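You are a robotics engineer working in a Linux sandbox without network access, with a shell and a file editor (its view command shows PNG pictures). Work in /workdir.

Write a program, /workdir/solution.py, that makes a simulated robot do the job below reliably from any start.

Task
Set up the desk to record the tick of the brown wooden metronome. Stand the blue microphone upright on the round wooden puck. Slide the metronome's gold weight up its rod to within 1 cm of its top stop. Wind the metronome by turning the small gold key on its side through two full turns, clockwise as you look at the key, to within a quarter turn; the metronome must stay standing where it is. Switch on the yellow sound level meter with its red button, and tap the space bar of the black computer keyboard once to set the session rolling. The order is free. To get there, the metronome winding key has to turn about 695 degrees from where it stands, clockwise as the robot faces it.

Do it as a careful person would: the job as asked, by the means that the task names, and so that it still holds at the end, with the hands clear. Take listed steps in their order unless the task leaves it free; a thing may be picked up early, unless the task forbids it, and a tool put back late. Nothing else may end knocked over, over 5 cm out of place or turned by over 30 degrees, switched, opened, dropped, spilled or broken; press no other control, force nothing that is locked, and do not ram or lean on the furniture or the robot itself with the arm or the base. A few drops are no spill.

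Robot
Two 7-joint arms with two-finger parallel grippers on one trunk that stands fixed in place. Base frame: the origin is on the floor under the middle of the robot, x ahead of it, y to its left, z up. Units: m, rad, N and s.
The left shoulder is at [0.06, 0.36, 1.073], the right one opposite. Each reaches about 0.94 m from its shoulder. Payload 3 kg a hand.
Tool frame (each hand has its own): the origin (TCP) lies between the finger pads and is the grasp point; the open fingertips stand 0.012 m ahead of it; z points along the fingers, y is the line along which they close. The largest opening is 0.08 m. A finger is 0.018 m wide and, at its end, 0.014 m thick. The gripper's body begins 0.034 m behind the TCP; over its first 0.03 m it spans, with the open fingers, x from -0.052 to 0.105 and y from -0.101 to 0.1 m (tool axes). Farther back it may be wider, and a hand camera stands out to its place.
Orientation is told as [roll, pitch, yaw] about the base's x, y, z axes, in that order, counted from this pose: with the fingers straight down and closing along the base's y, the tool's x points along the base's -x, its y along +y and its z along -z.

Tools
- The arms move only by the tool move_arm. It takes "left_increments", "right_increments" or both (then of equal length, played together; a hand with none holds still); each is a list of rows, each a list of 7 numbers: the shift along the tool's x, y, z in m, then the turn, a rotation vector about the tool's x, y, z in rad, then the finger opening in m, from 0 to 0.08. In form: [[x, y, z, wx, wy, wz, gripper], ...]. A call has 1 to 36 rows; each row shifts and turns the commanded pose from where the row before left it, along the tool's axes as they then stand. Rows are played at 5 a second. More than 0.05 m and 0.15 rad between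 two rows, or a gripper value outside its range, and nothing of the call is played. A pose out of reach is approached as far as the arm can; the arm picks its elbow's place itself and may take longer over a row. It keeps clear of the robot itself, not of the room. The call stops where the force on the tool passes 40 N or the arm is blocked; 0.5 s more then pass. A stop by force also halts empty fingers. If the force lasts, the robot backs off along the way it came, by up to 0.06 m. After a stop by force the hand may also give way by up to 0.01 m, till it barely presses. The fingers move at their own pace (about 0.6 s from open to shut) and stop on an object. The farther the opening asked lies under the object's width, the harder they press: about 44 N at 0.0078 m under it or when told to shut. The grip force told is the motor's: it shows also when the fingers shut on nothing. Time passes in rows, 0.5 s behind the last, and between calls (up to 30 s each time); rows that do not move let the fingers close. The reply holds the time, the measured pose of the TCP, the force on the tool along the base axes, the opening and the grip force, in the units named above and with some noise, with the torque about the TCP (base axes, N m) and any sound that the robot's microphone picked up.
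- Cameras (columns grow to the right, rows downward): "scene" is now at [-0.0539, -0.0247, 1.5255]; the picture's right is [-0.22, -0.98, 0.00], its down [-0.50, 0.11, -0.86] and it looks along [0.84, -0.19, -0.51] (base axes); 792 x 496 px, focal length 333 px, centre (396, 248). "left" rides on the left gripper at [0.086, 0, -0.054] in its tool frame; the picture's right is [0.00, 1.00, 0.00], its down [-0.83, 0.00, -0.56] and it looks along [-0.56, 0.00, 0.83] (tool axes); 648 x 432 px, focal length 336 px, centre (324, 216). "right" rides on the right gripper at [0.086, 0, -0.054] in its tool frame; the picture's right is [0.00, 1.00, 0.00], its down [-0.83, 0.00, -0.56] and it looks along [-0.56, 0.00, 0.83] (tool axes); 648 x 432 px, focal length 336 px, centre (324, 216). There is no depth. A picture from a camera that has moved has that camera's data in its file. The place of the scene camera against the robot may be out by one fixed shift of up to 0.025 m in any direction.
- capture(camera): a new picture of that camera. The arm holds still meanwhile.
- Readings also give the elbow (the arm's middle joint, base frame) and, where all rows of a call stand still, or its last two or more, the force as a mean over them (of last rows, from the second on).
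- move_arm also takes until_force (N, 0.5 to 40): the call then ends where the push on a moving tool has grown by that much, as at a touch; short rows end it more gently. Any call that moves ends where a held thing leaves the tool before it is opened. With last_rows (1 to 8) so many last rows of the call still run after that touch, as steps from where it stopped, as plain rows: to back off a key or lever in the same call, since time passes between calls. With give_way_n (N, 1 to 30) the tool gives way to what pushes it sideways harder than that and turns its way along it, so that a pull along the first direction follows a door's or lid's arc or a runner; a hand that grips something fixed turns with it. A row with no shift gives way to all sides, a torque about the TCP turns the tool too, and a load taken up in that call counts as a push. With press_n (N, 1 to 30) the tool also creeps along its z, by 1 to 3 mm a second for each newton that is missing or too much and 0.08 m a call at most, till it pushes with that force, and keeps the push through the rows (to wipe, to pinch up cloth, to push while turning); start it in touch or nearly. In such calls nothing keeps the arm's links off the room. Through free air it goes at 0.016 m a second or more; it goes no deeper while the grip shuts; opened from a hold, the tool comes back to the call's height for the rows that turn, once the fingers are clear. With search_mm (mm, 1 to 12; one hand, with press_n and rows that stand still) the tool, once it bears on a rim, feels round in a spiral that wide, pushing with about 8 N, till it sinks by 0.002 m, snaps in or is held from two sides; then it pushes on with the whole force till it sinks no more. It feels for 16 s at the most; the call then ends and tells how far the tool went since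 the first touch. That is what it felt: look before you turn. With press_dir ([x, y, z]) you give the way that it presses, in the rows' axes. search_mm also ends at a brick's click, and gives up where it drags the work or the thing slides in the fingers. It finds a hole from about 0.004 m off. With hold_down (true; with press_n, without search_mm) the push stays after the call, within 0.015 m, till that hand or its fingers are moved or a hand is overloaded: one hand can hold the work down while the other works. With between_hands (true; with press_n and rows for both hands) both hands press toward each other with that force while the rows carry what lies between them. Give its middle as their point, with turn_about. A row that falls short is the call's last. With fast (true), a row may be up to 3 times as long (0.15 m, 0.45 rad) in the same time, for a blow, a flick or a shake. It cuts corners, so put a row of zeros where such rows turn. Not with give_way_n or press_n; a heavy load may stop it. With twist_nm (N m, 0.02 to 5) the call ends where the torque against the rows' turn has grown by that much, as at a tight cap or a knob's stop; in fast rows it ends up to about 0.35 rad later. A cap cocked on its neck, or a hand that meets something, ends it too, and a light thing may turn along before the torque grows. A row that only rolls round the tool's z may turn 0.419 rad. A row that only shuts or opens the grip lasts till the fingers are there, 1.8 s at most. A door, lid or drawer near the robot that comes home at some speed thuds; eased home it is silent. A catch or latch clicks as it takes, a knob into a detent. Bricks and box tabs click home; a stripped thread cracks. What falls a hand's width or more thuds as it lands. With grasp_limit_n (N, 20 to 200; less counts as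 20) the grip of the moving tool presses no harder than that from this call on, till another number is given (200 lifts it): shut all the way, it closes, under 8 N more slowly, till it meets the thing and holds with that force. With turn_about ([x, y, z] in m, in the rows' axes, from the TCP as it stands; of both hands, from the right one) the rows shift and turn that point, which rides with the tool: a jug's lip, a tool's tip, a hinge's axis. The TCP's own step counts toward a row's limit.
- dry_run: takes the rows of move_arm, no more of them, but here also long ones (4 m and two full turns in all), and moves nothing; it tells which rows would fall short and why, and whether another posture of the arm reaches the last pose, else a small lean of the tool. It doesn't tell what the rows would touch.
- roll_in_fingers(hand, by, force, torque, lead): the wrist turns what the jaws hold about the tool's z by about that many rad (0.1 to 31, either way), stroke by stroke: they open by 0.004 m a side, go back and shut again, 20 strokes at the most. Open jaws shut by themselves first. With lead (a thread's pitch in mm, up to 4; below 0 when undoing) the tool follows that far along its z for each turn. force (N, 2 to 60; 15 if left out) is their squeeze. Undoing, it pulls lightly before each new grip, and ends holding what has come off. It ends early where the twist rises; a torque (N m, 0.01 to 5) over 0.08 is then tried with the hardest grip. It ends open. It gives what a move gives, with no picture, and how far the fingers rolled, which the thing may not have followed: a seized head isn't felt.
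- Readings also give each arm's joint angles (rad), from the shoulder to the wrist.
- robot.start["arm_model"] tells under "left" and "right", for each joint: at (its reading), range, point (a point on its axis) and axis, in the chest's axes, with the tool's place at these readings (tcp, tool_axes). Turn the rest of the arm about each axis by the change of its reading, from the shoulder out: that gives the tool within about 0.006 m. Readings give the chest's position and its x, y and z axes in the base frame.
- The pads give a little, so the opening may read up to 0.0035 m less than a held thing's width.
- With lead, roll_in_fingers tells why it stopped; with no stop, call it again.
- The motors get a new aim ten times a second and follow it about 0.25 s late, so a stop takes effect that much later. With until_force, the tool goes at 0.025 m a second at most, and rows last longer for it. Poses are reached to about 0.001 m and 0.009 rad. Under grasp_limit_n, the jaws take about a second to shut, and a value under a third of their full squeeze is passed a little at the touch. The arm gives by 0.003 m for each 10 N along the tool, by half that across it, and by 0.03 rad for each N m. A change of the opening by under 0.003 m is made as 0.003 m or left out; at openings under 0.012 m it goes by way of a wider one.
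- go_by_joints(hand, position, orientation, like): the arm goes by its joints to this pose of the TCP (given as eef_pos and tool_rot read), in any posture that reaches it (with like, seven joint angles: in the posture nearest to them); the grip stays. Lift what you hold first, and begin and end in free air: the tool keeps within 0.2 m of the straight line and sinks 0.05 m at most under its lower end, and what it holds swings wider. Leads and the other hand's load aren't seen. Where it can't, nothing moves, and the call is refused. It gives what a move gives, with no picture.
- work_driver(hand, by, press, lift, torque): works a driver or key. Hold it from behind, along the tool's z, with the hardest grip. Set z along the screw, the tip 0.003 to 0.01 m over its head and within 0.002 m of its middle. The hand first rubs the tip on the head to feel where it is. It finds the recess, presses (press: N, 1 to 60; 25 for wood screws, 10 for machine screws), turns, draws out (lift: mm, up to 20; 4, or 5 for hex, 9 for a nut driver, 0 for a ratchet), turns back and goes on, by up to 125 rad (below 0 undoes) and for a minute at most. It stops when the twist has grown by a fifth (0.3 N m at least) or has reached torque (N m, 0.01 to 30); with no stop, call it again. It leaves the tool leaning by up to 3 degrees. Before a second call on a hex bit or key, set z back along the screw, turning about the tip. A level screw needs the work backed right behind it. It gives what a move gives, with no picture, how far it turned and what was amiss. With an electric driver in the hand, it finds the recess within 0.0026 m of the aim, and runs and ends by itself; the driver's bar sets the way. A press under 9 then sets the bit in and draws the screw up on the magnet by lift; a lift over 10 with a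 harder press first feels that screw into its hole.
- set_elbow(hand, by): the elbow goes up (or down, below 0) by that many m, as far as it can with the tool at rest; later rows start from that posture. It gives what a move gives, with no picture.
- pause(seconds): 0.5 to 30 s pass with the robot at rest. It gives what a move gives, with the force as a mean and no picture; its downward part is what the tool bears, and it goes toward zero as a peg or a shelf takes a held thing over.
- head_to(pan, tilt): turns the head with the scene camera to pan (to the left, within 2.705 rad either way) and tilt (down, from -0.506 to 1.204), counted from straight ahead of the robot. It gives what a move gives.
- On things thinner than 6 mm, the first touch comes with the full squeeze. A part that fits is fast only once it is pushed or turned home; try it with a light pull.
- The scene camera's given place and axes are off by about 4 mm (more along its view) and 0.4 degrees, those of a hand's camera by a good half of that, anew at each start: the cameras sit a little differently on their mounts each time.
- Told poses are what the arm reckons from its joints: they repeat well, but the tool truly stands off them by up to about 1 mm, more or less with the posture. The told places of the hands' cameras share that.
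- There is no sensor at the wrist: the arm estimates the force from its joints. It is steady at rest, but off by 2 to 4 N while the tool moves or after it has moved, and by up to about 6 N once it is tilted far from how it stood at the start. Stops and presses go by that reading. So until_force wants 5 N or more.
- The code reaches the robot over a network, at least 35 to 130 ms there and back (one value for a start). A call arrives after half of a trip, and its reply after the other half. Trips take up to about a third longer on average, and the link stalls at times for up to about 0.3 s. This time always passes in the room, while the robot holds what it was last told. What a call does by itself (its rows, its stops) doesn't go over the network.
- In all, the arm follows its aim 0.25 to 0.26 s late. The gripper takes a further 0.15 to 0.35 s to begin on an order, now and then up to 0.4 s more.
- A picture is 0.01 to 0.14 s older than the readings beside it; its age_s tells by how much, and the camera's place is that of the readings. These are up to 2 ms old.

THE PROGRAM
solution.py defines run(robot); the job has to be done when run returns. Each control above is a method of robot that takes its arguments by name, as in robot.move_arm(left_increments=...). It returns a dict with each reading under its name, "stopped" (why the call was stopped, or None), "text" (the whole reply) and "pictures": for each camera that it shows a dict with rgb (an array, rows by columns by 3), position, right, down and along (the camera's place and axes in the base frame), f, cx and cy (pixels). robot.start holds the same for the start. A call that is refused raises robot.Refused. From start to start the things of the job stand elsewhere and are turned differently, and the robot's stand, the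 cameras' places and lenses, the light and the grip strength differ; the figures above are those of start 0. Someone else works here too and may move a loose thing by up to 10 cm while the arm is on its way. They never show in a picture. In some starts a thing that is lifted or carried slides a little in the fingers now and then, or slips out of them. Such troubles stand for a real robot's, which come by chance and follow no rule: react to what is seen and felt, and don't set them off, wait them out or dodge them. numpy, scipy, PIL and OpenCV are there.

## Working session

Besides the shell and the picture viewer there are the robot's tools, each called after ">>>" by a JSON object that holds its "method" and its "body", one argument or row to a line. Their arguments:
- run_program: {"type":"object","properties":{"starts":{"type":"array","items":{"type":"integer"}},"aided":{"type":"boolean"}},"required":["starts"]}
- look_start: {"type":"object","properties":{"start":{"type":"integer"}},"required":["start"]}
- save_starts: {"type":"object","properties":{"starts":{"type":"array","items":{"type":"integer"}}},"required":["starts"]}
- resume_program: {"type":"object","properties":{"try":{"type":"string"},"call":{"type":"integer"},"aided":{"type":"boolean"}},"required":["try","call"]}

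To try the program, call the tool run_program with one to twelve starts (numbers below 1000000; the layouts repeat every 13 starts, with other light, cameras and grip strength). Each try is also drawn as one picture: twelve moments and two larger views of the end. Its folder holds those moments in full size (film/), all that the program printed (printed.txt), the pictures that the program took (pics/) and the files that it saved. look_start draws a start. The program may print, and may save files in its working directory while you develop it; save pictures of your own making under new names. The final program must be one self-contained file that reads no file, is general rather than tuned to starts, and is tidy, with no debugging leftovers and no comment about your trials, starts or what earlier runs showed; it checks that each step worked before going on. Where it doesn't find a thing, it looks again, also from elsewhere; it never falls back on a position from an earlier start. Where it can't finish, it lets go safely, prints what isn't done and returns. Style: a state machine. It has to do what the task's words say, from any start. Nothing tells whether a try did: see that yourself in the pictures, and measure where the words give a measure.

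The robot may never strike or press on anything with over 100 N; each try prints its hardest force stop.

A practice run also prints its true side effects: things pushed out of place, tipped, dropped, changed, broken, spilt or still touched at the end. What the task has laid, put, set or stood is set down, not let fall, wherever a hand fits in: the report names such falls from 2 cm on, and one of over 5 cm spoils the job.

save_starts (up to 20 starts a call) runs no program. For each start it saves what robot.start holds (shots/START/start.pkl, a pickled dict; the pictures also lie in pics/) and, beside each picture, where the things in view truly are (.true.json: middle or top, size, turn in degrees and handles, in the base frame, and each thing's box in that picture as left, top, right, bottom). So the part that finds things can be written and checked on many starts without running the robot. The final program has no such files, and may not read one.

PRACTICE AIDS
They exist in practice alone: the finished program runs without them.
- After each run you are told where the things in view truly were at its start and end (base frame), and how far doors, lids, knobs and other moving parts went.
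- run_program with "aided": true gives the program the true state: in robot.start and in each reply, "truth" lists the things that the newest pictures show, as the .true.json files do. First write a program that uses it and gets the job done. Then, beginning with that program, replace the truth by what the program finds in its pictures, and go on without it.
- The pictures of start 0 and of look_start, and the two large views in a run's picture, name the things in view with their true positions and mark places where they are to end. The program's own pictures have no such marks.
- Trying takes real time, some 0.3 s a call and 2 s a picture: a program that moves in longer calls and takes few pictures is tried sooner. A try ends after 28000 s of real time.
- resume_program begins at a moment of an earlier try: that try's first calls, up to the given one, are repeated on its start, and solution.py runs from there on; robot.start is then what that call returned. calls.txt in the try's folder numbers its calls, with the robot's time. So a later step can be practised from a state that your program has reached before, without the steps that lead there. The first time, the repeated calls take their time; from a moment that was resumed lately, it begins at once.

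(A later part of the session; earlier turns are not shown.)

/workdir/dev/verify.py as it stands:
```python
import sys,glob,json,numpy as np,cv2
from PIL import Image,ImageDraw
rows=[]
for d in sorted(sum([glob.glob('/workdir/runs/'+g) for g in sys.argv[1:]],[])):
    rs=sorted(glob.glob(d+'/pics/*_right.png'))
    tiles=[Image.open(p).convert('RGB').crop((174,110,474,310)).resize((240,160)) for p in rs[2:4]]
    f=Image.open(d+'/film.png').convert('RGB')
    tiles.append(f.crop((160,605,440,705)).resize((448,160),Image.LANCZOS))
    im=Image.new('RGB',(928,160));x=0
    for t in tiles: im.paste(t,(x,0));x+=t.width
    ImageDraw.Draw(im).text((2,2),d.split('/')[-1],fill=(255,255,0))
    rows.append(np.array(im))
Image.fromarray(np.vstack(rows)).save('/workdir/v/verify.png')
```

>>> {"method": "run_program", "body": {
  "starts": [3000,3001,3002,3003,3004,3005,3006]
}}

```text
start 3000: the program ran to its end; ended at 243 s after 122 calls; force stops 0; side effects: none; picture: runs/039_start3000/film.png
truly, at the start (base frame, m): ribbon microphone middle [0.799, 0.213, 0.835], turned 74.0 degrees; record rest puck middle [0.77, 0.08, 0.77], turned -90.0 degrees; metronome weight middle [0.65, -0.23, 0.902], slid to 0.04 (shut 0.0, open 0.075); metronome winding key middle [0.579, -0.28, 0.79], turned to 25.0 degrees (shut 0.0, open 360.0); level meter power button middle [0.782, -0.09, 0.791], slid to -0.0 (shut 0.0, open 0.003); space bar middle [0.588, 0.18, 0.784], slid to -0.0 (shut 0.0, open 0.004); metronome rod middle [0.65, -0.23, 0.877], turned to 0.0 degrees (shut 0.0, open 22.0); metronome middle [0.65, -0.269, 0.86], turned 180.0 degrees; right alt key middle [0.587, 0.11, 0.784], slid to -0.0 (shut 0.0, open 0.004); function key middle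 [0.586, 0.087, 0.784], slid to -0.0 (shut 0.0, open 0.004); menu key middle [0.586, 0.063, 0.784], slid to -0.0 (shut 0.0, open 0.004); period key middle [0.605, 0.108, 0.784], slid to -0.0 (shut 0.0, open 0.004); slash key middle [0.605, 0.089, 0.784], slid to -0.0 (shut 0.0, open 0.004); comma key middle [0.606, 0.126, 0.784], slid to -0.0 (shut 0.0, open 0.004); right control key middle [0.586, 0.04, 0.784], slid to -0.0 (shut 0.0, open 0.004); m key middle [0.606, 0.145, 0.784], slid to -0.0 (shut 0.0, open 0.004)
truly, at the end (base frame, m): ribbon microphone middle [0.772, 0.08, 0.856], turned 63.0 degrees; record rest puck middle [0.77, 0.08, 0.77], turned -90.0 degrees; metronome weight middle [0.648, -0.228, 0.933], slid to 0.0712 (shut 0.0, open 0.075); metronome winding key middle [0.58, -0.282, 0.79], turned to 730.2 degrees (shut 0.0, open 360.0); level meter power button middle [0.782, -0.09, 0.791], slid to -0.0 (shut 0.0, open 0.003); space bar middle [0.588, 0.18, 0.784], slid to -0.0 (shut 0.0, open 0.004); metronome rod middle [0.648, -0.228, 0.877], turned to -0.0 degrees (shut 0.0, open 22.0); metronome middle [0.65, -0.267, 0.86], turned -177.0 degrees; control key middle [0.589, 0.297, 0.784], slid to -0.0 (shut 0.0, open 0.004); system key middle [0.589, 0.274, 0.784], slid to -0.0 (shut 0.0, open 0.004); shift key middle [0.608, 0.288, 0.784], slid to -0.0 (shut 0.0, open 0.004); alt key middle [0.589, 0.25, 0.784], slid to -0.0 (shut 0.0, open 0.004); caps key middle [0.627, 0.292, 0.784], slid to -0.0 (shut 0.0, open 0.004); z key middle [0.607, 0.257, 0.784], slid to -0.0 (shut 0.0, open 0.004); a key middle [0.626, 0.266, 0.784], slid to -0.0 (shut 0.0, open 0.004); tab key middle [0.645, 0.294, 0.784], slid to -0.0 (shut 0.0, open 0.004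)
truly, parts that move: metronome weight slides from 0 (shut) to 75 (open) mm: 40 at the start, 40 to 71.4 on the way, 71.2 at the end; metronome winding key turns from 0 (shut) to 360 (open) degrees: 25 at the start, 25 to 730.2 on the way, 730.2 at the end; level meter power button slides from 0 (shut) to 3 (open) mm: -0 at the start, -0 to -0 on the way, -0 at the end; space bar slides from 0 (shut) to 4 (open) mm: -0 at the start, -0 to -0 on the way, -0 at the end; metronome rod turns from 0 (shut) to 22 (open) degrees: 0 at the start, -0.5 to 0.2 on the way, -0 at the end; right alt key slides from 0 (shut) to 4 (open) mm: -0 at the start, -0 to -0 on the way, -0 at the end; function key slides from 0 (shut) to 4 (open) mm: -0 at the start, -0 to -0 on the way, -0 at the end; menu key slides from 0 (shut) to 4 (open) mm: -0 at the start, -0 to -0 on the way, -0 at the end
The desk is set up.

start 3001: the program ran to its end; ended at 240 s after 123 calls; force stops 0; side effects: none; picture: runs/039_start3001/film.png
truly, at the start (base frame, m): ribbon microphone middle [0.837, 0.349, 0.835], turned 13.0 degrees; record rest puck middle [0.862, 0.023, 0.77], turned 84.0 degrees; metronome weight middle [0.7, -0.28, 0.902], slid to 0.04 (shut 0.0, open 0.075); metronome winding key middle [0.629, -0.33, 0.79], turned to 25.0 degrees (shut 0.0, open 360.0); level meter power button middle [0.832, -0.14, 0.791], slid to -0.0 (shut 0.0, open 0.003); space bar middle [0.638, 0.13, 0.784], slid to -0.0 (shut 0.0, open 0.004); metronome rod middle [0.7, -0.28, 0.877], turned to 0.0 degrees (shut 0.0, open 22.0); alt key middle [0.639, 0.2, 0.784], slid to -0.0 (shut 0.0, open 0.004); metronome middle [0.7, -0.319, 0.86], turned 180.0 degrees; b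 key middle [0.656, 0.132, 0.784], slid to -0.0 (shut 0.0, open 0.004); v key middle [0.657, 0.151, 0.784], slid to -0.0 (shut 0.0, open 0.004); n key middle [0.656, 0.114, 0.784], slid to -0.0 (shut 0.0, open 0.004); c key middle [0.657, 0.17, 0.784], slid to -0.0 (shut 0.0, open 0.004); right alt key middle [0.637, 0.06, 0.784], slid to -0.0 (shut 0.0, open 0.004); m key middle [0.656, 0.095, 0.784], slid to -0.0 (shut 0.0, open 0.004); system key middle [0.639, 0.224, 0.784], slid to -0.0 (shut 0.0, open 0.004)
truly, at the end (base frame, m): ribbon microphone middle [0.861, 0.023, 0.856], turned -9.0 degrees; record rest puck middle [0.862, 0.023, 0.77], turned 84.0 degrees; metronome weight middle [0.698, -0.274, 0.933], slid to 0.0709 (shut 0.0, open 0.075); metronome winding key middle [0.63, -0.327, 0.79], turned to 730.8 degrees (shut 0.0, open 360.0); level meter power button middle [0.832, -0.14, 0.791], slid to -0.0 (shut 0.0, open 0.003); space bar middle [0.638, 0.13, 0.784], slid to -0.0 (shut 0.0, open 0.004); metronome rod middle [0.698, -0.274, 0.877], turned to -0.0 degrees (shut 0.0, open 22.0); metronome middle [0.7, -0.313, 0.86], turned -177.0 degrees; control key middle [0.639, 0.247, 0.784], slid to -0.0 (shut 0.0, open 0.004); system key middle [0.639, 0.224, 0.784], slid to -0.0 (shut 0.0, open 0.004); shift key middle [0.658, 0.238, 0.784], slid to -0.0 (shut 0.0, open 0.004); caps key middle [0.677, 0.242, 0.784], slid to -0.0 (shut 0.0, open 0.004); alt key middle [0.639, 0.2, 0.784], slid to -0.0 (shut 0.0, open 0.004); z key middle [0.657, 0.207, 0.784], slid to -0.0 (shut 0.0, open 0.004); a key middle [0.676, 0.216, 0.784], slid to -0.0 (shut 0.0, open 0.004); tab key middle [0.695, 0.244, 0.784], slid to -0.0 (shut 0.0, open 0.004)
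truly, parts that move: metronome weight slides from 0 (shut) to 75 (open) mm: 40 at the start, 39.9 to 71.2 on the way, 70.9 at the end; metronome winding key turns from 0 (shut) to 360 (open) degrees: 25 at the start, 25 to 730.8 on the way, 730.8 at the end; level meter power button slides from 0 (shut) to 3 (open) mm: -0 at the start, -0 to -0 on the way, -0 at the end; space bar slides from 0 (shut) to 4 (open) mm: -0 at the start, -0 to -0 on the way, -0 at the end; metronome rod turns from 0 (shut) to 22 (open) degrees: 0 at the start, -1.2 to 0.8 on the way, -0 at the end; alt key slides from 0 (shut) to 4 (open) mm: -0 at the start, -0 to -0 on the way, -0 at the end; b key slides from 0 (shut) to 4 (open) mm: -0 at the start, -0 to -0 on the way, -0 at the end; v key slides from 0 (shut) to 4 (open) mm: -0 at the start, -0 to -0 on the way, -0 at the end
The desk is set up.

start 3002: the program ran to its end; ended at 245 s after 126 calls; force stops 0; side effects: none; picture: runs/039_start3002/film.png
truly, at the start (base frame, m): ribbon microphone middle [0.844, 0.287, 0.835], turned 146.0 degrees; record rest puck middle [0.82, 0.03, 0.77], turned -90.0 degrees; metronome weight middle [0.7, -0.28, 0.902], slid to 0.04 (shut 0.0, open 0.075); metronome winding key middle [0.629, -0.33, 0.79], turned to 25.0 degrees (shut 0.0, open 360.0); level meter power button middle [0.832, -0.14, 0.791], slid to -0.0 (shut 0.0, open 0.003); space bar middle [0.638, 0.13, 0.784], slid to -0.0 (shut 0.0, open 0.004); v key middle [0.657, 0.151, 0.784], slid to -0.0 (shut 0.0, open 0.004); b key middle [0.656, 0.132, 0.784], slid to -0.0 (shut 0.0, open 0.004); c key middle [0.657, 0.17, 0.784], slid to -0.0 (shut 0.0, open 0.004); n key middle [0.656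, 0.114, 0.784], slid to -0.0 (shut 0.0, open 0.004); alt key middle [0.639, 0.2, 0.784], slid to -0.0 (shut 0.0, open 0.004); x key middle [0.657, 0.189, 0.784], slid to -0.0 (shut 0.0, open 0.004); g key middle [0.675, 0.141, 0.784], slid to -0.0 (shut 0.0, open 0.004); f key middle [0.675, 0.16, 0.784], slid to -0.0 (shut 0.0, open 0.004); m key middle [0.656, 0.095, 0.784], slid to -0.0 (shut 0.0, open 0.004); h key middle [0.675, 0.123, 0.784], slid to -0.0 (shut 0.0, open 0.004)
truly, at the end (base frame, m): ribbon microphone middle [0.82, 0.031, 0.855], turned 128.0 degrees; record rest puck middle [0.82, 0.03, 0.77], turned -90.0 degrees; metronome weight middle [0.7, -0.274, 0.933], slid to 0.0713 (shut 0.0, open 0.075); metronome winding key middle [0.631, -0.328, 0.79], turned to 730.3 degrees (shut 0.0, open 360.0); level meter power button middle [0.832, -0.14, 0.791], slid to -0.0 (shut 0.0, open 0.003); space bar middle [0.638, 0.13, 0.784], slid to -0.0 (shut 0.0, open 0.004); metronome rod middle [0.7, -0.275, 0.877], turned to -0.3 degrees (shut 0.0, open 22.0); control key middle [0.639, 0.247, 0.784], slid to -0.0 (shut 0.0, open 0.004); metronome middle [0.701, -0.314, 0.86], turned -177.0 degrees; system key middle [0.639, 0.224, 0.784], slid to -0.0 (shut 0.0, open 0.004); shift key middle [0.658, 0.238, 0.784], slid to -0.0 (shut 0.0, open 0.004); caps key middle [0.677, 0.242, 0.784], slid to -0.0 (shut 0.0, open 0.004); alt key middle [0.639, 0.2, 0.784], slid to -0.0 (shut 0.0, open 0.004); z key middle [0.657, 0.207, 0.784], slid to -0.0 (shut 0.0, open 0.004); a key middle [0.676, 0.216, 0.784], slid to -0.0 (shut 0.0, open 0.004); tab key middle [0.695, 0.244, 0.784], slid to -0.0 (shut 0.0, open 0.004)
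truly, parts that move: metronome weight slides from 0 (shut) to 75 (open) mm: 40 at the start, 39.9 to 71.6 on the way, 71.3 at the end; metronome winding key turns from 0 (shut) to 360 (open) degrees: 25 at the start, 25 to 730.3 on the way, 730.3 at the end; level meter power button slides from 0 (shut) to 3 (open) mm: -0 at the start, -0 to -0 on the way, -0 at the end; space bar slides from 0 (shut) to 4 (open) mm: -0 at the start, -0 to -0 on the way, -0 at the end; v key slides from 0 (shut) to 4 (open) mm: -0 at the start, -0 to -0 on the way, -0 at the end; b key slides from 0 (shut) to 4 (open) mm: -0 at the start, -0 to -0 on the way, -0 at the end; c key slides from 0 (shut) to 4 (open) mm: -0 at the start, -0 to -0 on the way, -0 at the end; n key slides from 0 (shut) to 4 (open) mm: -0 at the start, -0 to -0 on the way, -0 at the end
The desk is set up.

start 3003: the program ran to its end; ended at 251 s after 124 calls; force stops 0; side effects: none; picture: runs/039_start3003/film.png
truly, at the start (base frame, m): ribbon microphone middle [0.775, 0.314, 0.835], turned 64.0 degrees; record rest puck middle [0.82, 0.03, 0.77], turned -90.0 degrees; metronome weight middle [0.7, -0.28, 0.902], slid to 0.04 (shut 0.0, open 0.075); metronome winding key middle [0.629, -0.33, 0.79], turned to 25.0 degrees (shut 0.0, open 360.0); level meter power button middle [0.832, -0.14, 0.791], slid to -0.0 (shut 0.0, open 0.003); space bar middle [0.638, 0.13, 0.784], slid to -0.0 (shut 0.0, open 0.004); metronome rod middle [0.7, -0.28, 0.877], turned to 0.0 degrees (shut 0.0, open 22.0); metronome middle [0.7, -0.319, 0.86], turned 180.0 degrees; c key middle [0.657, 0.17, 0.784], slid to -0.0 (shut 0.0, open 0.004); v key middle [0.657, 0.151, 0.784], slid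 to -0.0 (shut 0.0, open 0.004); alt key middle [0.639, 0.2, 0.784], slid to -0.0 (shut 0.0, open 0.004); x key middle [0.657, 0.189, 0.784], slid to -0.0 (shut 0.0, open 0.004); b key middle [0.656, 0.132, 0.784], slid to -0.0 (shut 0.0, open 0.004); f key middle [0.675, 0.16, 0.784], slid to -0.0 (shut 0.0, open 0.004); d key middle [0.676, 0.179, 0.784], slid to -0.0 (shut 0.0, open 0.004); g key middle [0.675, 0.141, 0.784], slid to -0.0 (shut 0.0, open 0.004)
truly, at the end (base frame, m): ribbon microphone middle [0.821, 0.031, 0.855], turned 44.0 degrees; record rest puck middle [0.82, 0.03, 0.77], turned -90.0 degrees; metronome weight middle [0.701, -0.275, 0.933], slid to 0.0715 (shut 0.0, open 0.075); metronome winding key middle [0.63, -0.326, 0.79], turned to 729.7 degrees (shut 0.0, open 360.0); level meter power button middle [0.832, -0.14, 0.791], slid to -0.0 (shut 0.0, open 0.003); space bar middle [0.638, 0.13, 0.784], slid to -0.0 (shut 0.0, open 0.004); metronome rod middle [0.701, -0.275, 0.877], turned to -0.0 degrees (shut 0.0, open 22.0); control key middle [0.639, 0.247, 0.784], slid to -0.0 (shut 0.0, open 0.004); metronome middle [0.701, -0.314, 0.86], turned -179.0 degrees; system key middle [0.639, 0.224, 0.784], slid to -0.0 (shut 0.0, open 0.004); shift key middle [0.658, 0.238, 0.784], slid to -0.0 (shut 0.0, open 0.004); alt key middle [0.639, 0.2, 0.784], slid to -0.0 (shut 0.0, open 0.004); caps key middle [0.677, 0.242, 0.784], slid to -0.0 (shut 0.0, open 0.004); z key middle [0.657, 0.207, 0.784], slid to -0.0 (shut 0.0, open 0.004); a key middle [0.676, 0.216, 0.784], slid to -0.0 (shut 0.0, open 0.004); tab key middle [0.695, 0.244, 0.784], slid to -0.0 (shut 0.0, open 0.004)
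truly, parts that move: metronome weight slides from 0 (shut) to 75 (open) mm: 40 at the start, 39.9 to 71.7 on the way, 71.5 at the end; metronome winding key turns from 0 (shut) to 360 (open) degrees: 25 at the start, 25 to 729.7 on the way, 729.7 at the end; level meter power button slides from 0 (shut) to 3 (open) mm: -0 at the start, -0 to -0 on the way, -0 at the end; space bar slides from 0 (shut) to 4 (open) mm: -0 at the start, -0 to -0 on the way, -0 at the end; metronome rod turns from 0 (shut) to 22 (open) degrees: 0 at the start, -0.1 to 0.5 on the way, -0 at the end; c key slides from 0 (shut) to 4 (open) mm: -0 at the start, -0 to -0 on the way, -0 at the end; v key slides from 0 (shut) to 4 (open) mm: -0 at the start, -0 to -0 on the way, -0 at the end; alt key slides from 0 (shut) to 4 (open) mm: -0 at the start, -0 to -0 on the way, -0 at the end
The desk is set up.

start 3004: the program ran to its end; ended at 239 s after 123 calls; force stops 0; side effects: none; picture: runs/039_start3004/film.png
truly, at the start (base frame, m): ribbon microphone middle [0.896, 0.307, 0.835], turned 137.0 degrees; record rest puck middle [0.898, 0.084, 0.77], turned 72.0 degrees; metronome weight middle [0.75, -0.23, 0.902], slid to 0.04 (shut 0.0, open 0.075); metronome winding key middle [0.679, -0.28, 0.79], turned to 25.0 degrees (shut 0.0, open 360.0); level meter power button middle [0.882, -0.09, 0.791], slid to -0.0 (shut 0.0, open 0.003); space bar middle [0.688, 0.18, 0.784], slid to -0.0 (shut 0.0, open 0.004); metronome rod middle [0.75, -0.23, 0.877], turned to 0.0 degrees (shut 0.0, open 22.0); alt key middle [0.689, 0.25, 0.784], slid to -0.0 (shut 0.0, open 0.004); right alt key middle [0.687, 0.11, 0.784], slid to -0.0 (shut 0.0, open 0.004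); metronome middle [0.75, -0.269, 0.86], turned 180.0 degrees; b key middle [0.706, 0.182, 0.784], slid to -0.0 (shut 0.0, open 0.004); v key middle [0.707, 0.201, 0.784], slid to -0.0 (shut 0.0, open 0.004); n key middle [0.706, 0.164, 0.784], slid to -0.0 (shut 0.0, open 0.004); system key middle [0.689, 0.274, 0.784], slid to -0.0 (shut 0.0, open 0.004); c key middle [0.707, 0.22, 0.784], slid to -0.0 (shut 0.0, open 0.004); m key middle [0.706, 0.145, 0.784], slid to -0.0 (shut 0.0, open 0.004)
truly, at the end (base frame, m): ribbon microphone middle [0.903, 0.083, 0.855], turned 122.0 degrees; record rest puck middle [0.898, 0.084, 0.77], turned 72.0 degrees; metronome weight middle [0.747, -0.228, 0.932], slid to 0.0706 (shut 0.0, open 0.075); metronome winding key middle [0.679, -0.281, 0.79], turned to 728.4 degrees (shut 0.0, open 360.0); level meter power button middle [0.883, -0.09, 0.791], slid to -0.0 (shut 0.0, open 0.003); space bar middle [0.688, 0.18, 0.784], slid to -0.0 (shut 0.0, open 0.004); metronome rod middle [0.747, -0.228, 0.877], turned to 0.0 degrees (shut 0.0, open 22.0); control key middle [0.689, 0.297, 0.784], slid to -0.0 (shut 0.0, open 0.004); system key middle [0.689, 0.274, 0.784], slid to -0.0 (shut 0.0, open 0.004); alt key middle [0.689, 0.25, 0.784], slid to -0.0 (shut 0.0, open 0.004); shift key middle [0.708, 0.288, 0.784], slid to -0.0 (shut 0.0, open 0.004); z key middle [0.707, 0.257, 0.784], slid to -0.0 (shut 0.0, open 0.004); metronome middle [0.749, -0.267, 0.86], turned -178.0 degrees; x key middle [0.707, 0.238, 0.784], slid to -0.0 (shut 0.0, open 0.004); caps key middle [0.727, 0.292, 0.784], slid to -0.0 (shut 0.0, open 0.004); a key middle [0.726, 0.266, 0.784], slid to -0.0 (shut 0.0, open 0.004)
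truly, parts that move: metronome weight slides from 0 (shut) to 75 (open) mm: 40 at the start, 39.9 to 70.9 on the way, 70.6 at the end; metronome winding key turns from 0 (shut) to 360 (open) degrees: 25 at the start, 25 to 728.4 on the way, 728.4 at the end; level meter power button slides from 0 (shut) to 3 (open) mm: -0 at the start, -0 to -0 on the way, -0 at the end; space bar slides from 0 (shut) to 4 (open) mm: -0 at the start, -0 to -0 on the way, -0 at the end; metronome rod turns from 0 (shut) to 22 (open) degrees: 0 at the start, -0.3 to 0.5 on the way, 0 at the end; alt key slides from 0 (shut) to 4 (open) mm: -0 at the start, -0 to -0 on the way, -0 at the end; right alt key slides from 0 (shut) to 4 (open) mm: -0 at the start, -0 to -0 on the way, -0 at the end; b key slides from 0 (shut) to 4 (open) mm: -0 at the start, -0 to -0 on the way, -0 at the end
The desk is set up.

start 3005: the program ran to its end; ended at 250 s after 124 calls; force stops 0; side effects: none; picture: runs/039_start3005/film.png
truly, at the start (base frame, m): ribbon microphone middle [0.74, 0.408, 0.835], turned 83.0 degrees; record rest puck middle [0.87, 0.08, 0.77], turned -90.0 degrees; metronome weight middle [0.75, -0.23, 0.902], slid to 0.04 (shut 0.0, open 0.075); metronome winding key middle [0.679, -0.28, 0.79], turned to 25.0 degrees (shut 0.0, open 360.0); level meter power button middle [0.882, -0.09, 0.791], slid to -0.0 (shut 0.0, open 0.003); space bar middle [0.688, 0.18, 0.784], slid to -0.0 (shut 0.0, open 0.004); metronome rod middle [0.75, -0.23, 0.877], turned to 0.0 degrees (shut 0.0, open 22.0); right alt key middle [0.687, 0.11, 0.784], slid to -0.0 (shut 0.0, open 0.004); function key middle [0.686, 0.087, 0.784], slid to -0.0 (shut 0.0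, open 0.004); m key middle [0.706, 0.145, 0.784], slid to -0.0 (shut 0.0, open 0.004); n key middle [0.706, 0.164, 0.784], slid to -0.0 (shut 0.0, open 0.004); comma key middle [0.706, 0.126, 0.784], slid to -0.0 (shut 0.0, open 0.004); b key middle [0.706, 0.182, 0.784], slid to -0.0 (shut 0.0, open 0.004); period key middle [0.705, 0.108, 0.784], slid to -0.0 (shut 0.0, open 0.004); v key middle [0.707, 0.201, 0.784], slid to -0.0 (shut 0.0, open 0.004); slash key middle [0.705, 0.089, 0.784], slid to -0.0 (shut 0.0, open 0.004)
truly, at the end (base frame, m): ribbon microphone middle [0.87, 0.08, 0.855], turned 60.0 degrees; record rest puck middle [0.87, 0.08, 0.77], turned -90.0 degrees; metronome weight middle [0.748, -0.226, 0.933], slid to 0.071 (shut 0.0, open 0.075); metronome winding key middle [0.68, -0.28, 0.79], turned to 728.4 degrees (shut 0.0, open 360.0); level meter power button middle [0.883, -0.09, 0.791], slid to -0.0 (shut 0.0, open 0.003); space bar middle [0.688, 0.18, 0.784], slid to -0.0 (shut 0.0, open 0.004); metronome rod middle [0.748, -0.227, 0.877], turned to 0.1 degrees (shut 0.0, open 22.0); control key middle [0.689, 0.297, 0.784], slid to -0.0 (shut 0.0, open 0.004); system key middle [0.689, 0.274, 0.784], slid to -0.0 (shut 0.0, open 0.004); alt key middle [0.689, 0.25, 0.784], slid to -0.0 (shut 0.0, open 0.004); shift key middle [0.708, 0.288, 0.784], slid to -0.0 (shut 0.0, open 0.004); z key middle [0.707, 0.257, 0.784], slid to -0.0 (shut 0.0, open 0.004); x key middle [0.707, 0.238, 0.784], slid to -0.0 (shut 0.0, open 0.004); caps key middle [0.727, 0.292, 0.784], slid to -0.0 (shut 0.0, open 0.004); metronome middle [0.75, -0.266, 0.86], turned -177.0 degrees; a key middle [0.726, 0.266, 0.784], slid to -0.0 (shut 0.0, open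 0.004)
truly, parts that move: metronome weight slides from 0 (shut) to 75 (open) mm: 40 at the start, 40 to 71.4 on the way, 71 at the end; metronome winding key turns from 0 (shut) to 360 (open) degrees: 25 at the start, 25 to 728.4 on the way, 728.4 at the end; level meter power button slides from 0 (shut) to 3 (open) mm: -0 at the start, -0 to -0 on the way, -0 at the end; space bar slides from 0 (shut) to 4 (open) mm: -0 at the start, -0 to -0 on the way, -0 at the end; metronome rod turns from 0 (shut) to 22 (open) degrees: 0 at the start, -0.2 to 0.3 on the way, 0.1 at the end; right alt key slides from 0 (shut) to 4 (open) mm: -0 at the start, -0 to -0 on the way, -0 at the end; function key slides from 0 (shut) to 4 (open) mm: -0 at the start, -0 to -0 on the way, -0 at the end; m key slides from 0 (shut) to 4 (open) mm: -0 at the start, -0 to -0 on the way, -0 at the end
The desk is set up.

start 3006: the program ran to its end; ended at 244 s after 122 calls; force stops 0; side effects: none; picture: runs/039_start3006/film.png
truly, at the start (base frame, m): ribbon microphone middle [0.893, 0.325, 0.835], turned 82.0 degrees; record rest puck middle [0.87, 0.08, 0.77], turned -90.0 degrees; metronome weight middle [0.75, -0.23, 0.902], slid to 0.04 (shut 0.0, open 0.075); metronome winding key middle [0.679, -0.28, 0.79], turned to 25.0 degrees (shut 0.0, open 360.0); level meter power button middle [0.882, -0.09, 0.791], slid to -0.0 (shut 0.0, open 0.003); space bar middle [0.688, 0.18, 0.784], slid to -0.0 (shut 0.0, open 0.004); alt key middle [0.689, 0.251, 0.784], slid to -0.0 (shut 0.0, open 0.004); system key middle [0.689, 0.274, 0.784], slid to -0.0 (shut 0.0, open 0.004); c key middle [0.707, 0.22, 0.784], slid to -0.0 (shut 0.0, open 0.004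); v key middle [0.707, 0.201, 0.784], slid to -0.0 (shut 0.0, open 0.004); control key middle [0.689, 0.297, 0.784], slid to -0.0 (shut 0.0, open 0.004); x key middle [0.707, 0.239, 0.784], slid to -0.0 (shut 0.0, open 0.004); b key middle [0.706, 0.183, 0.784], slid to -0.0 (shut 0.0, open 0.004); z key middle [0.707, 0.257, 0.784], slid to -0.0 (shut 0.0, open 0.004); n key middle [0.706, 0.164, 0.784], slid to -0.0 (shut 0.0, open 0.004); metronome rod middle [0.75, -0.23, 0.877], turned to 0.0 degrees (shut 0.0, open 22.0)
truly, at the end (base frame, m): ribbon microphone middle [0.867, 0.081, 0.856], turned 65.0 degrees; record rest puck middle [0.87, 0.08, 0.77], turned -90.0 degrees; metronome weight middle [0.746, -0.228, 0.934], slid to 0.072 (shut 0.0, open 0.075); metronome winding key middle [0.679, -0.283, 0.79], turned to 728.8 degrees (shut 0.0, open 360.0); level meter power button middle [0.882, -0.09, 0.791], slid to -0.0 (shut 0.0, open 0.003); space bar middle [0.688, 0.18, 0.784], slid to -0.0 (shut 0.0, open 0.004); metronome rod middle [0.746, -0.229, 0.877], turned to 0.0 degrees (shut 0.0, open 22.0); control key middle [0.689, 0.297, 0.784], slid to -0.0 (shut 0.0, open 0.004); system key middle [0.689, 0.274, 0.784], slid to -0.0 (shut 0.0, open 0.004); alt key middle [0.689, 0.251, 0.784], slid to -0.0 (shut 0.0, open 0.004); shift key middle [0.708, 0.288, 0.784], slid to -0.0 (shut 0.0, open 0.004); z key middle [0.707, 0.257, 0.784], slid to -0.0 (shut 0.0, open 0.004); metronome middle [0.749, -0.268, 0.86], turned -176.0 degrees; x key middle [0.707, 0.239, 0.784], slid to -0.0 (shut 0.0, open 0.004); caps key middle [0.727, 0.292, 0.784], slid to -0.0 (shut 0.0, open 0.004); a key middle [0.726, 0.266, 0.784], slid to -0.0 (shut 0.0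, open 0.004)
truly, parts that move: metronome weight slides from 0 (shut) to 75 (open) mm: 40 at the start, 40 to 72.2 on the way, 72 at the end; metronome winding key turns from 0 (shut) to 360 (open) degrees: 25 at the start, 24.7 to 728.8 on the way, 728.8 at the end; level meter power button slides from 0 (shut) to 3 (open) mm: -0 at the start, -0 to -0 on the way, -0 at the end; space bar slides from 0 (shut) to 4 (open) mm: -0 at the start, -0 to -0 on the way, -0 at the end; alt key slides from 0 (shut) to 4 (open) mm: -0 at the start, -0 to -0 on the way, -0 at the end; system key slides from 0 (shut) to 4 (open) mm: -0 at the start, -0 to -0 on the way, -0 at the end; c key slides from 0 (shut) to 4 (open) mm: -0 at the start, -0 to -0 on the way, -0 at the end; v key slides from 0 (shut) to 4 (open) mm: -0 at the start, -0 to -0 on the way, -0 at the end
The desk is set up.
```

```bash
cd /workdir && python3 dev/verify.py '038_*' '039_*' && for d in runs/038_* runs/039_*; do echo $d $(grep -c -i click $d/calls.txt) ; done; head -c 600 runs/039_start3000/calls.txt
```

```text
runs/038_start1306 0
runs/038_start2114 0
runs/039_start3000 0
runs/039_start3001 0
runs/039_start3002 0
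runs/039_start3003 0
runs/039_start3004 0
runs/039_start3005 0
runs/039_start3006 0
1 2.6 s move_arm
2 3.8 s move_arm
3 4.0 s capture
4 7.9 s move_arm
5 11.3 s move_arm
6 13.9 s move_arm
7 15.2 s move_arm
8 15.3 s capture
9 18.2 s move_arm
10 22.5 s move_arm
11 23.9 s move_arm
12 24.0 s capture
13 25.7 s move_arm
14 32.7 s move_arm
15 32.9 s capture
16 37.1 s move_arm
17 39.3 s move_arm
18 40.5 s move_arm
19 40.6 s capture
20 42.6 s move_arm
21 45.0 s move_arm
22 47.3 s move_arm
23 49.9 s move_arm
24 51.7 s move_arm
25 53.4 s move_arm
26 55.2 s move_arm
27 55.3 s capture
28 56.7 s move_arm
29 61.9 s move_arm
30 62.0 s capture
31 64.7 s move_arm
32 69.0 s go_by_joints
33 70.4 
```

View /workdir/v/verify.png

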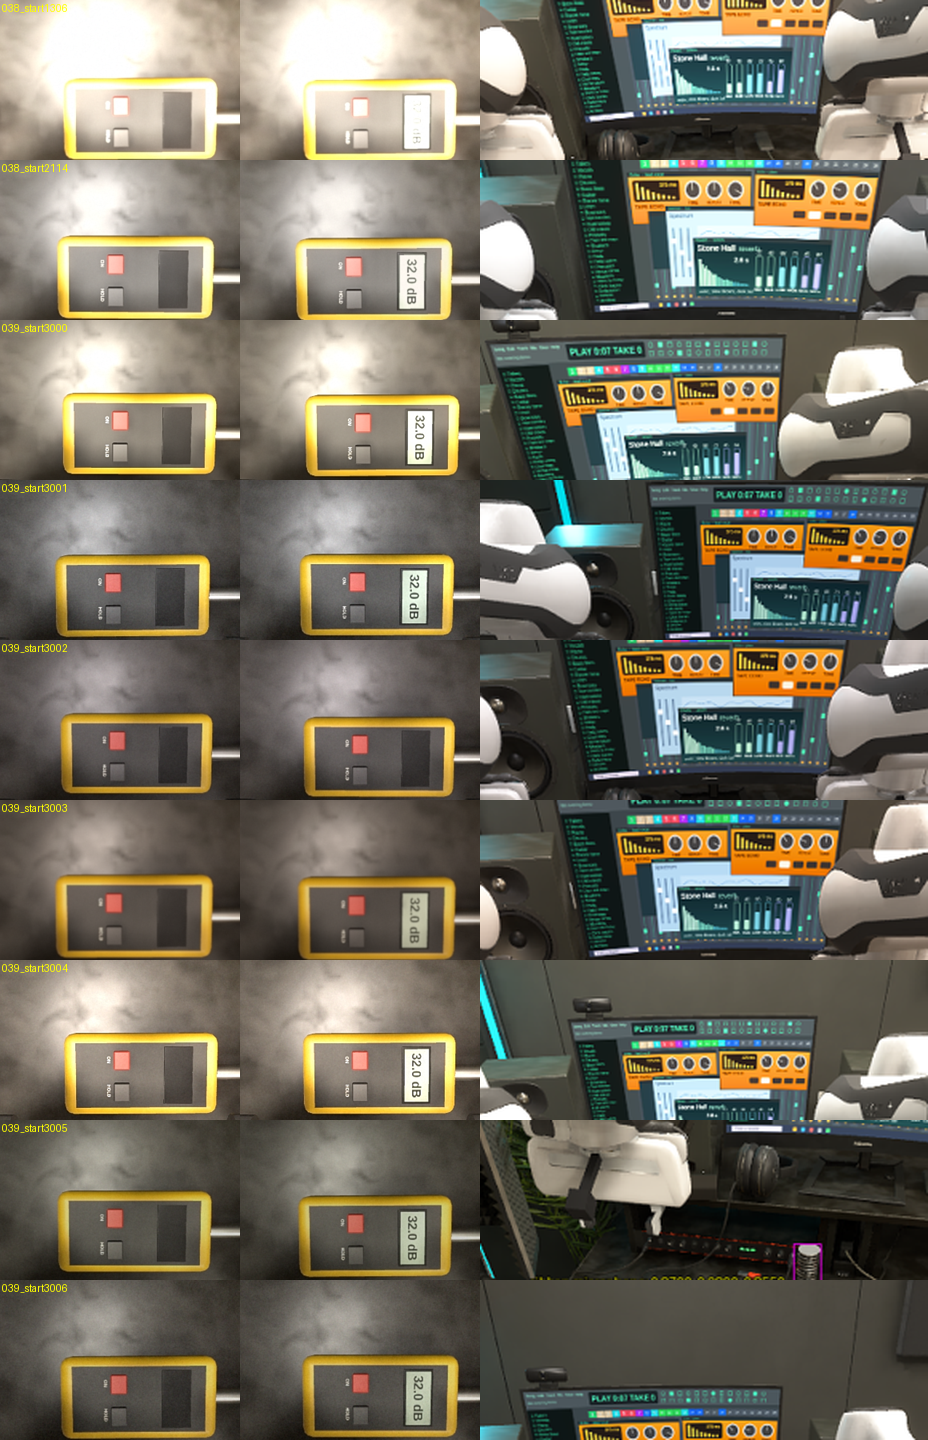

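```bash
cd /workdir && ls runs/039_start3002 runs/039_start3002/film; ls runs/039_start3002/pics | grep png | head -50 | tr '\n' ' '; python3 - <<'E'
from PIL import Image
import glob
rs=sorted(glob.glob('/workdir/runs/039_start3002/pics/*_right.png'))[2:6]
im=Image.new('RGB',(1296,864))
for i,p in enumerate(rs): im.paste(Image.open(p).convert('RGB'),(648*(i%2),432*(i//2)))
im.resize((972,648)).save('/workdir/v/a.png')
E
```

```text
runs/039_start3002:
calls.txt
film
film.png
pics
printed.txt
solution.py

runs/039_start3002/film:
00_0s.png
01_22s.png
02_40s.png
03_58s.png
04_80s.png
05_95s.png
06_116s.png
07_132s.png
08_158s.png
09_187s.png
10_208s.png
11_245s.png
000_left.png 000_right.png 000_scene.png 003_right.png 010_right.png 015_right.png 020_right.png 024_right.png 029_right.png 039_right.png 043_right.png 048_right.png 052_right.png 054_right.png 065_right.png 067_right.png 078_right.png 080_right.png 090_right.png 093_right.png 102_right.png 105_right.png 113_left.png 114_left.png 115_left.png 118_left.png 120_left.png 122_left.png 126_left.png 128_left.png 129_left.png 131_left.png 132_left.png 140_left.png 141_left.png 143_left.png 146_left.png 149_left.png 
```

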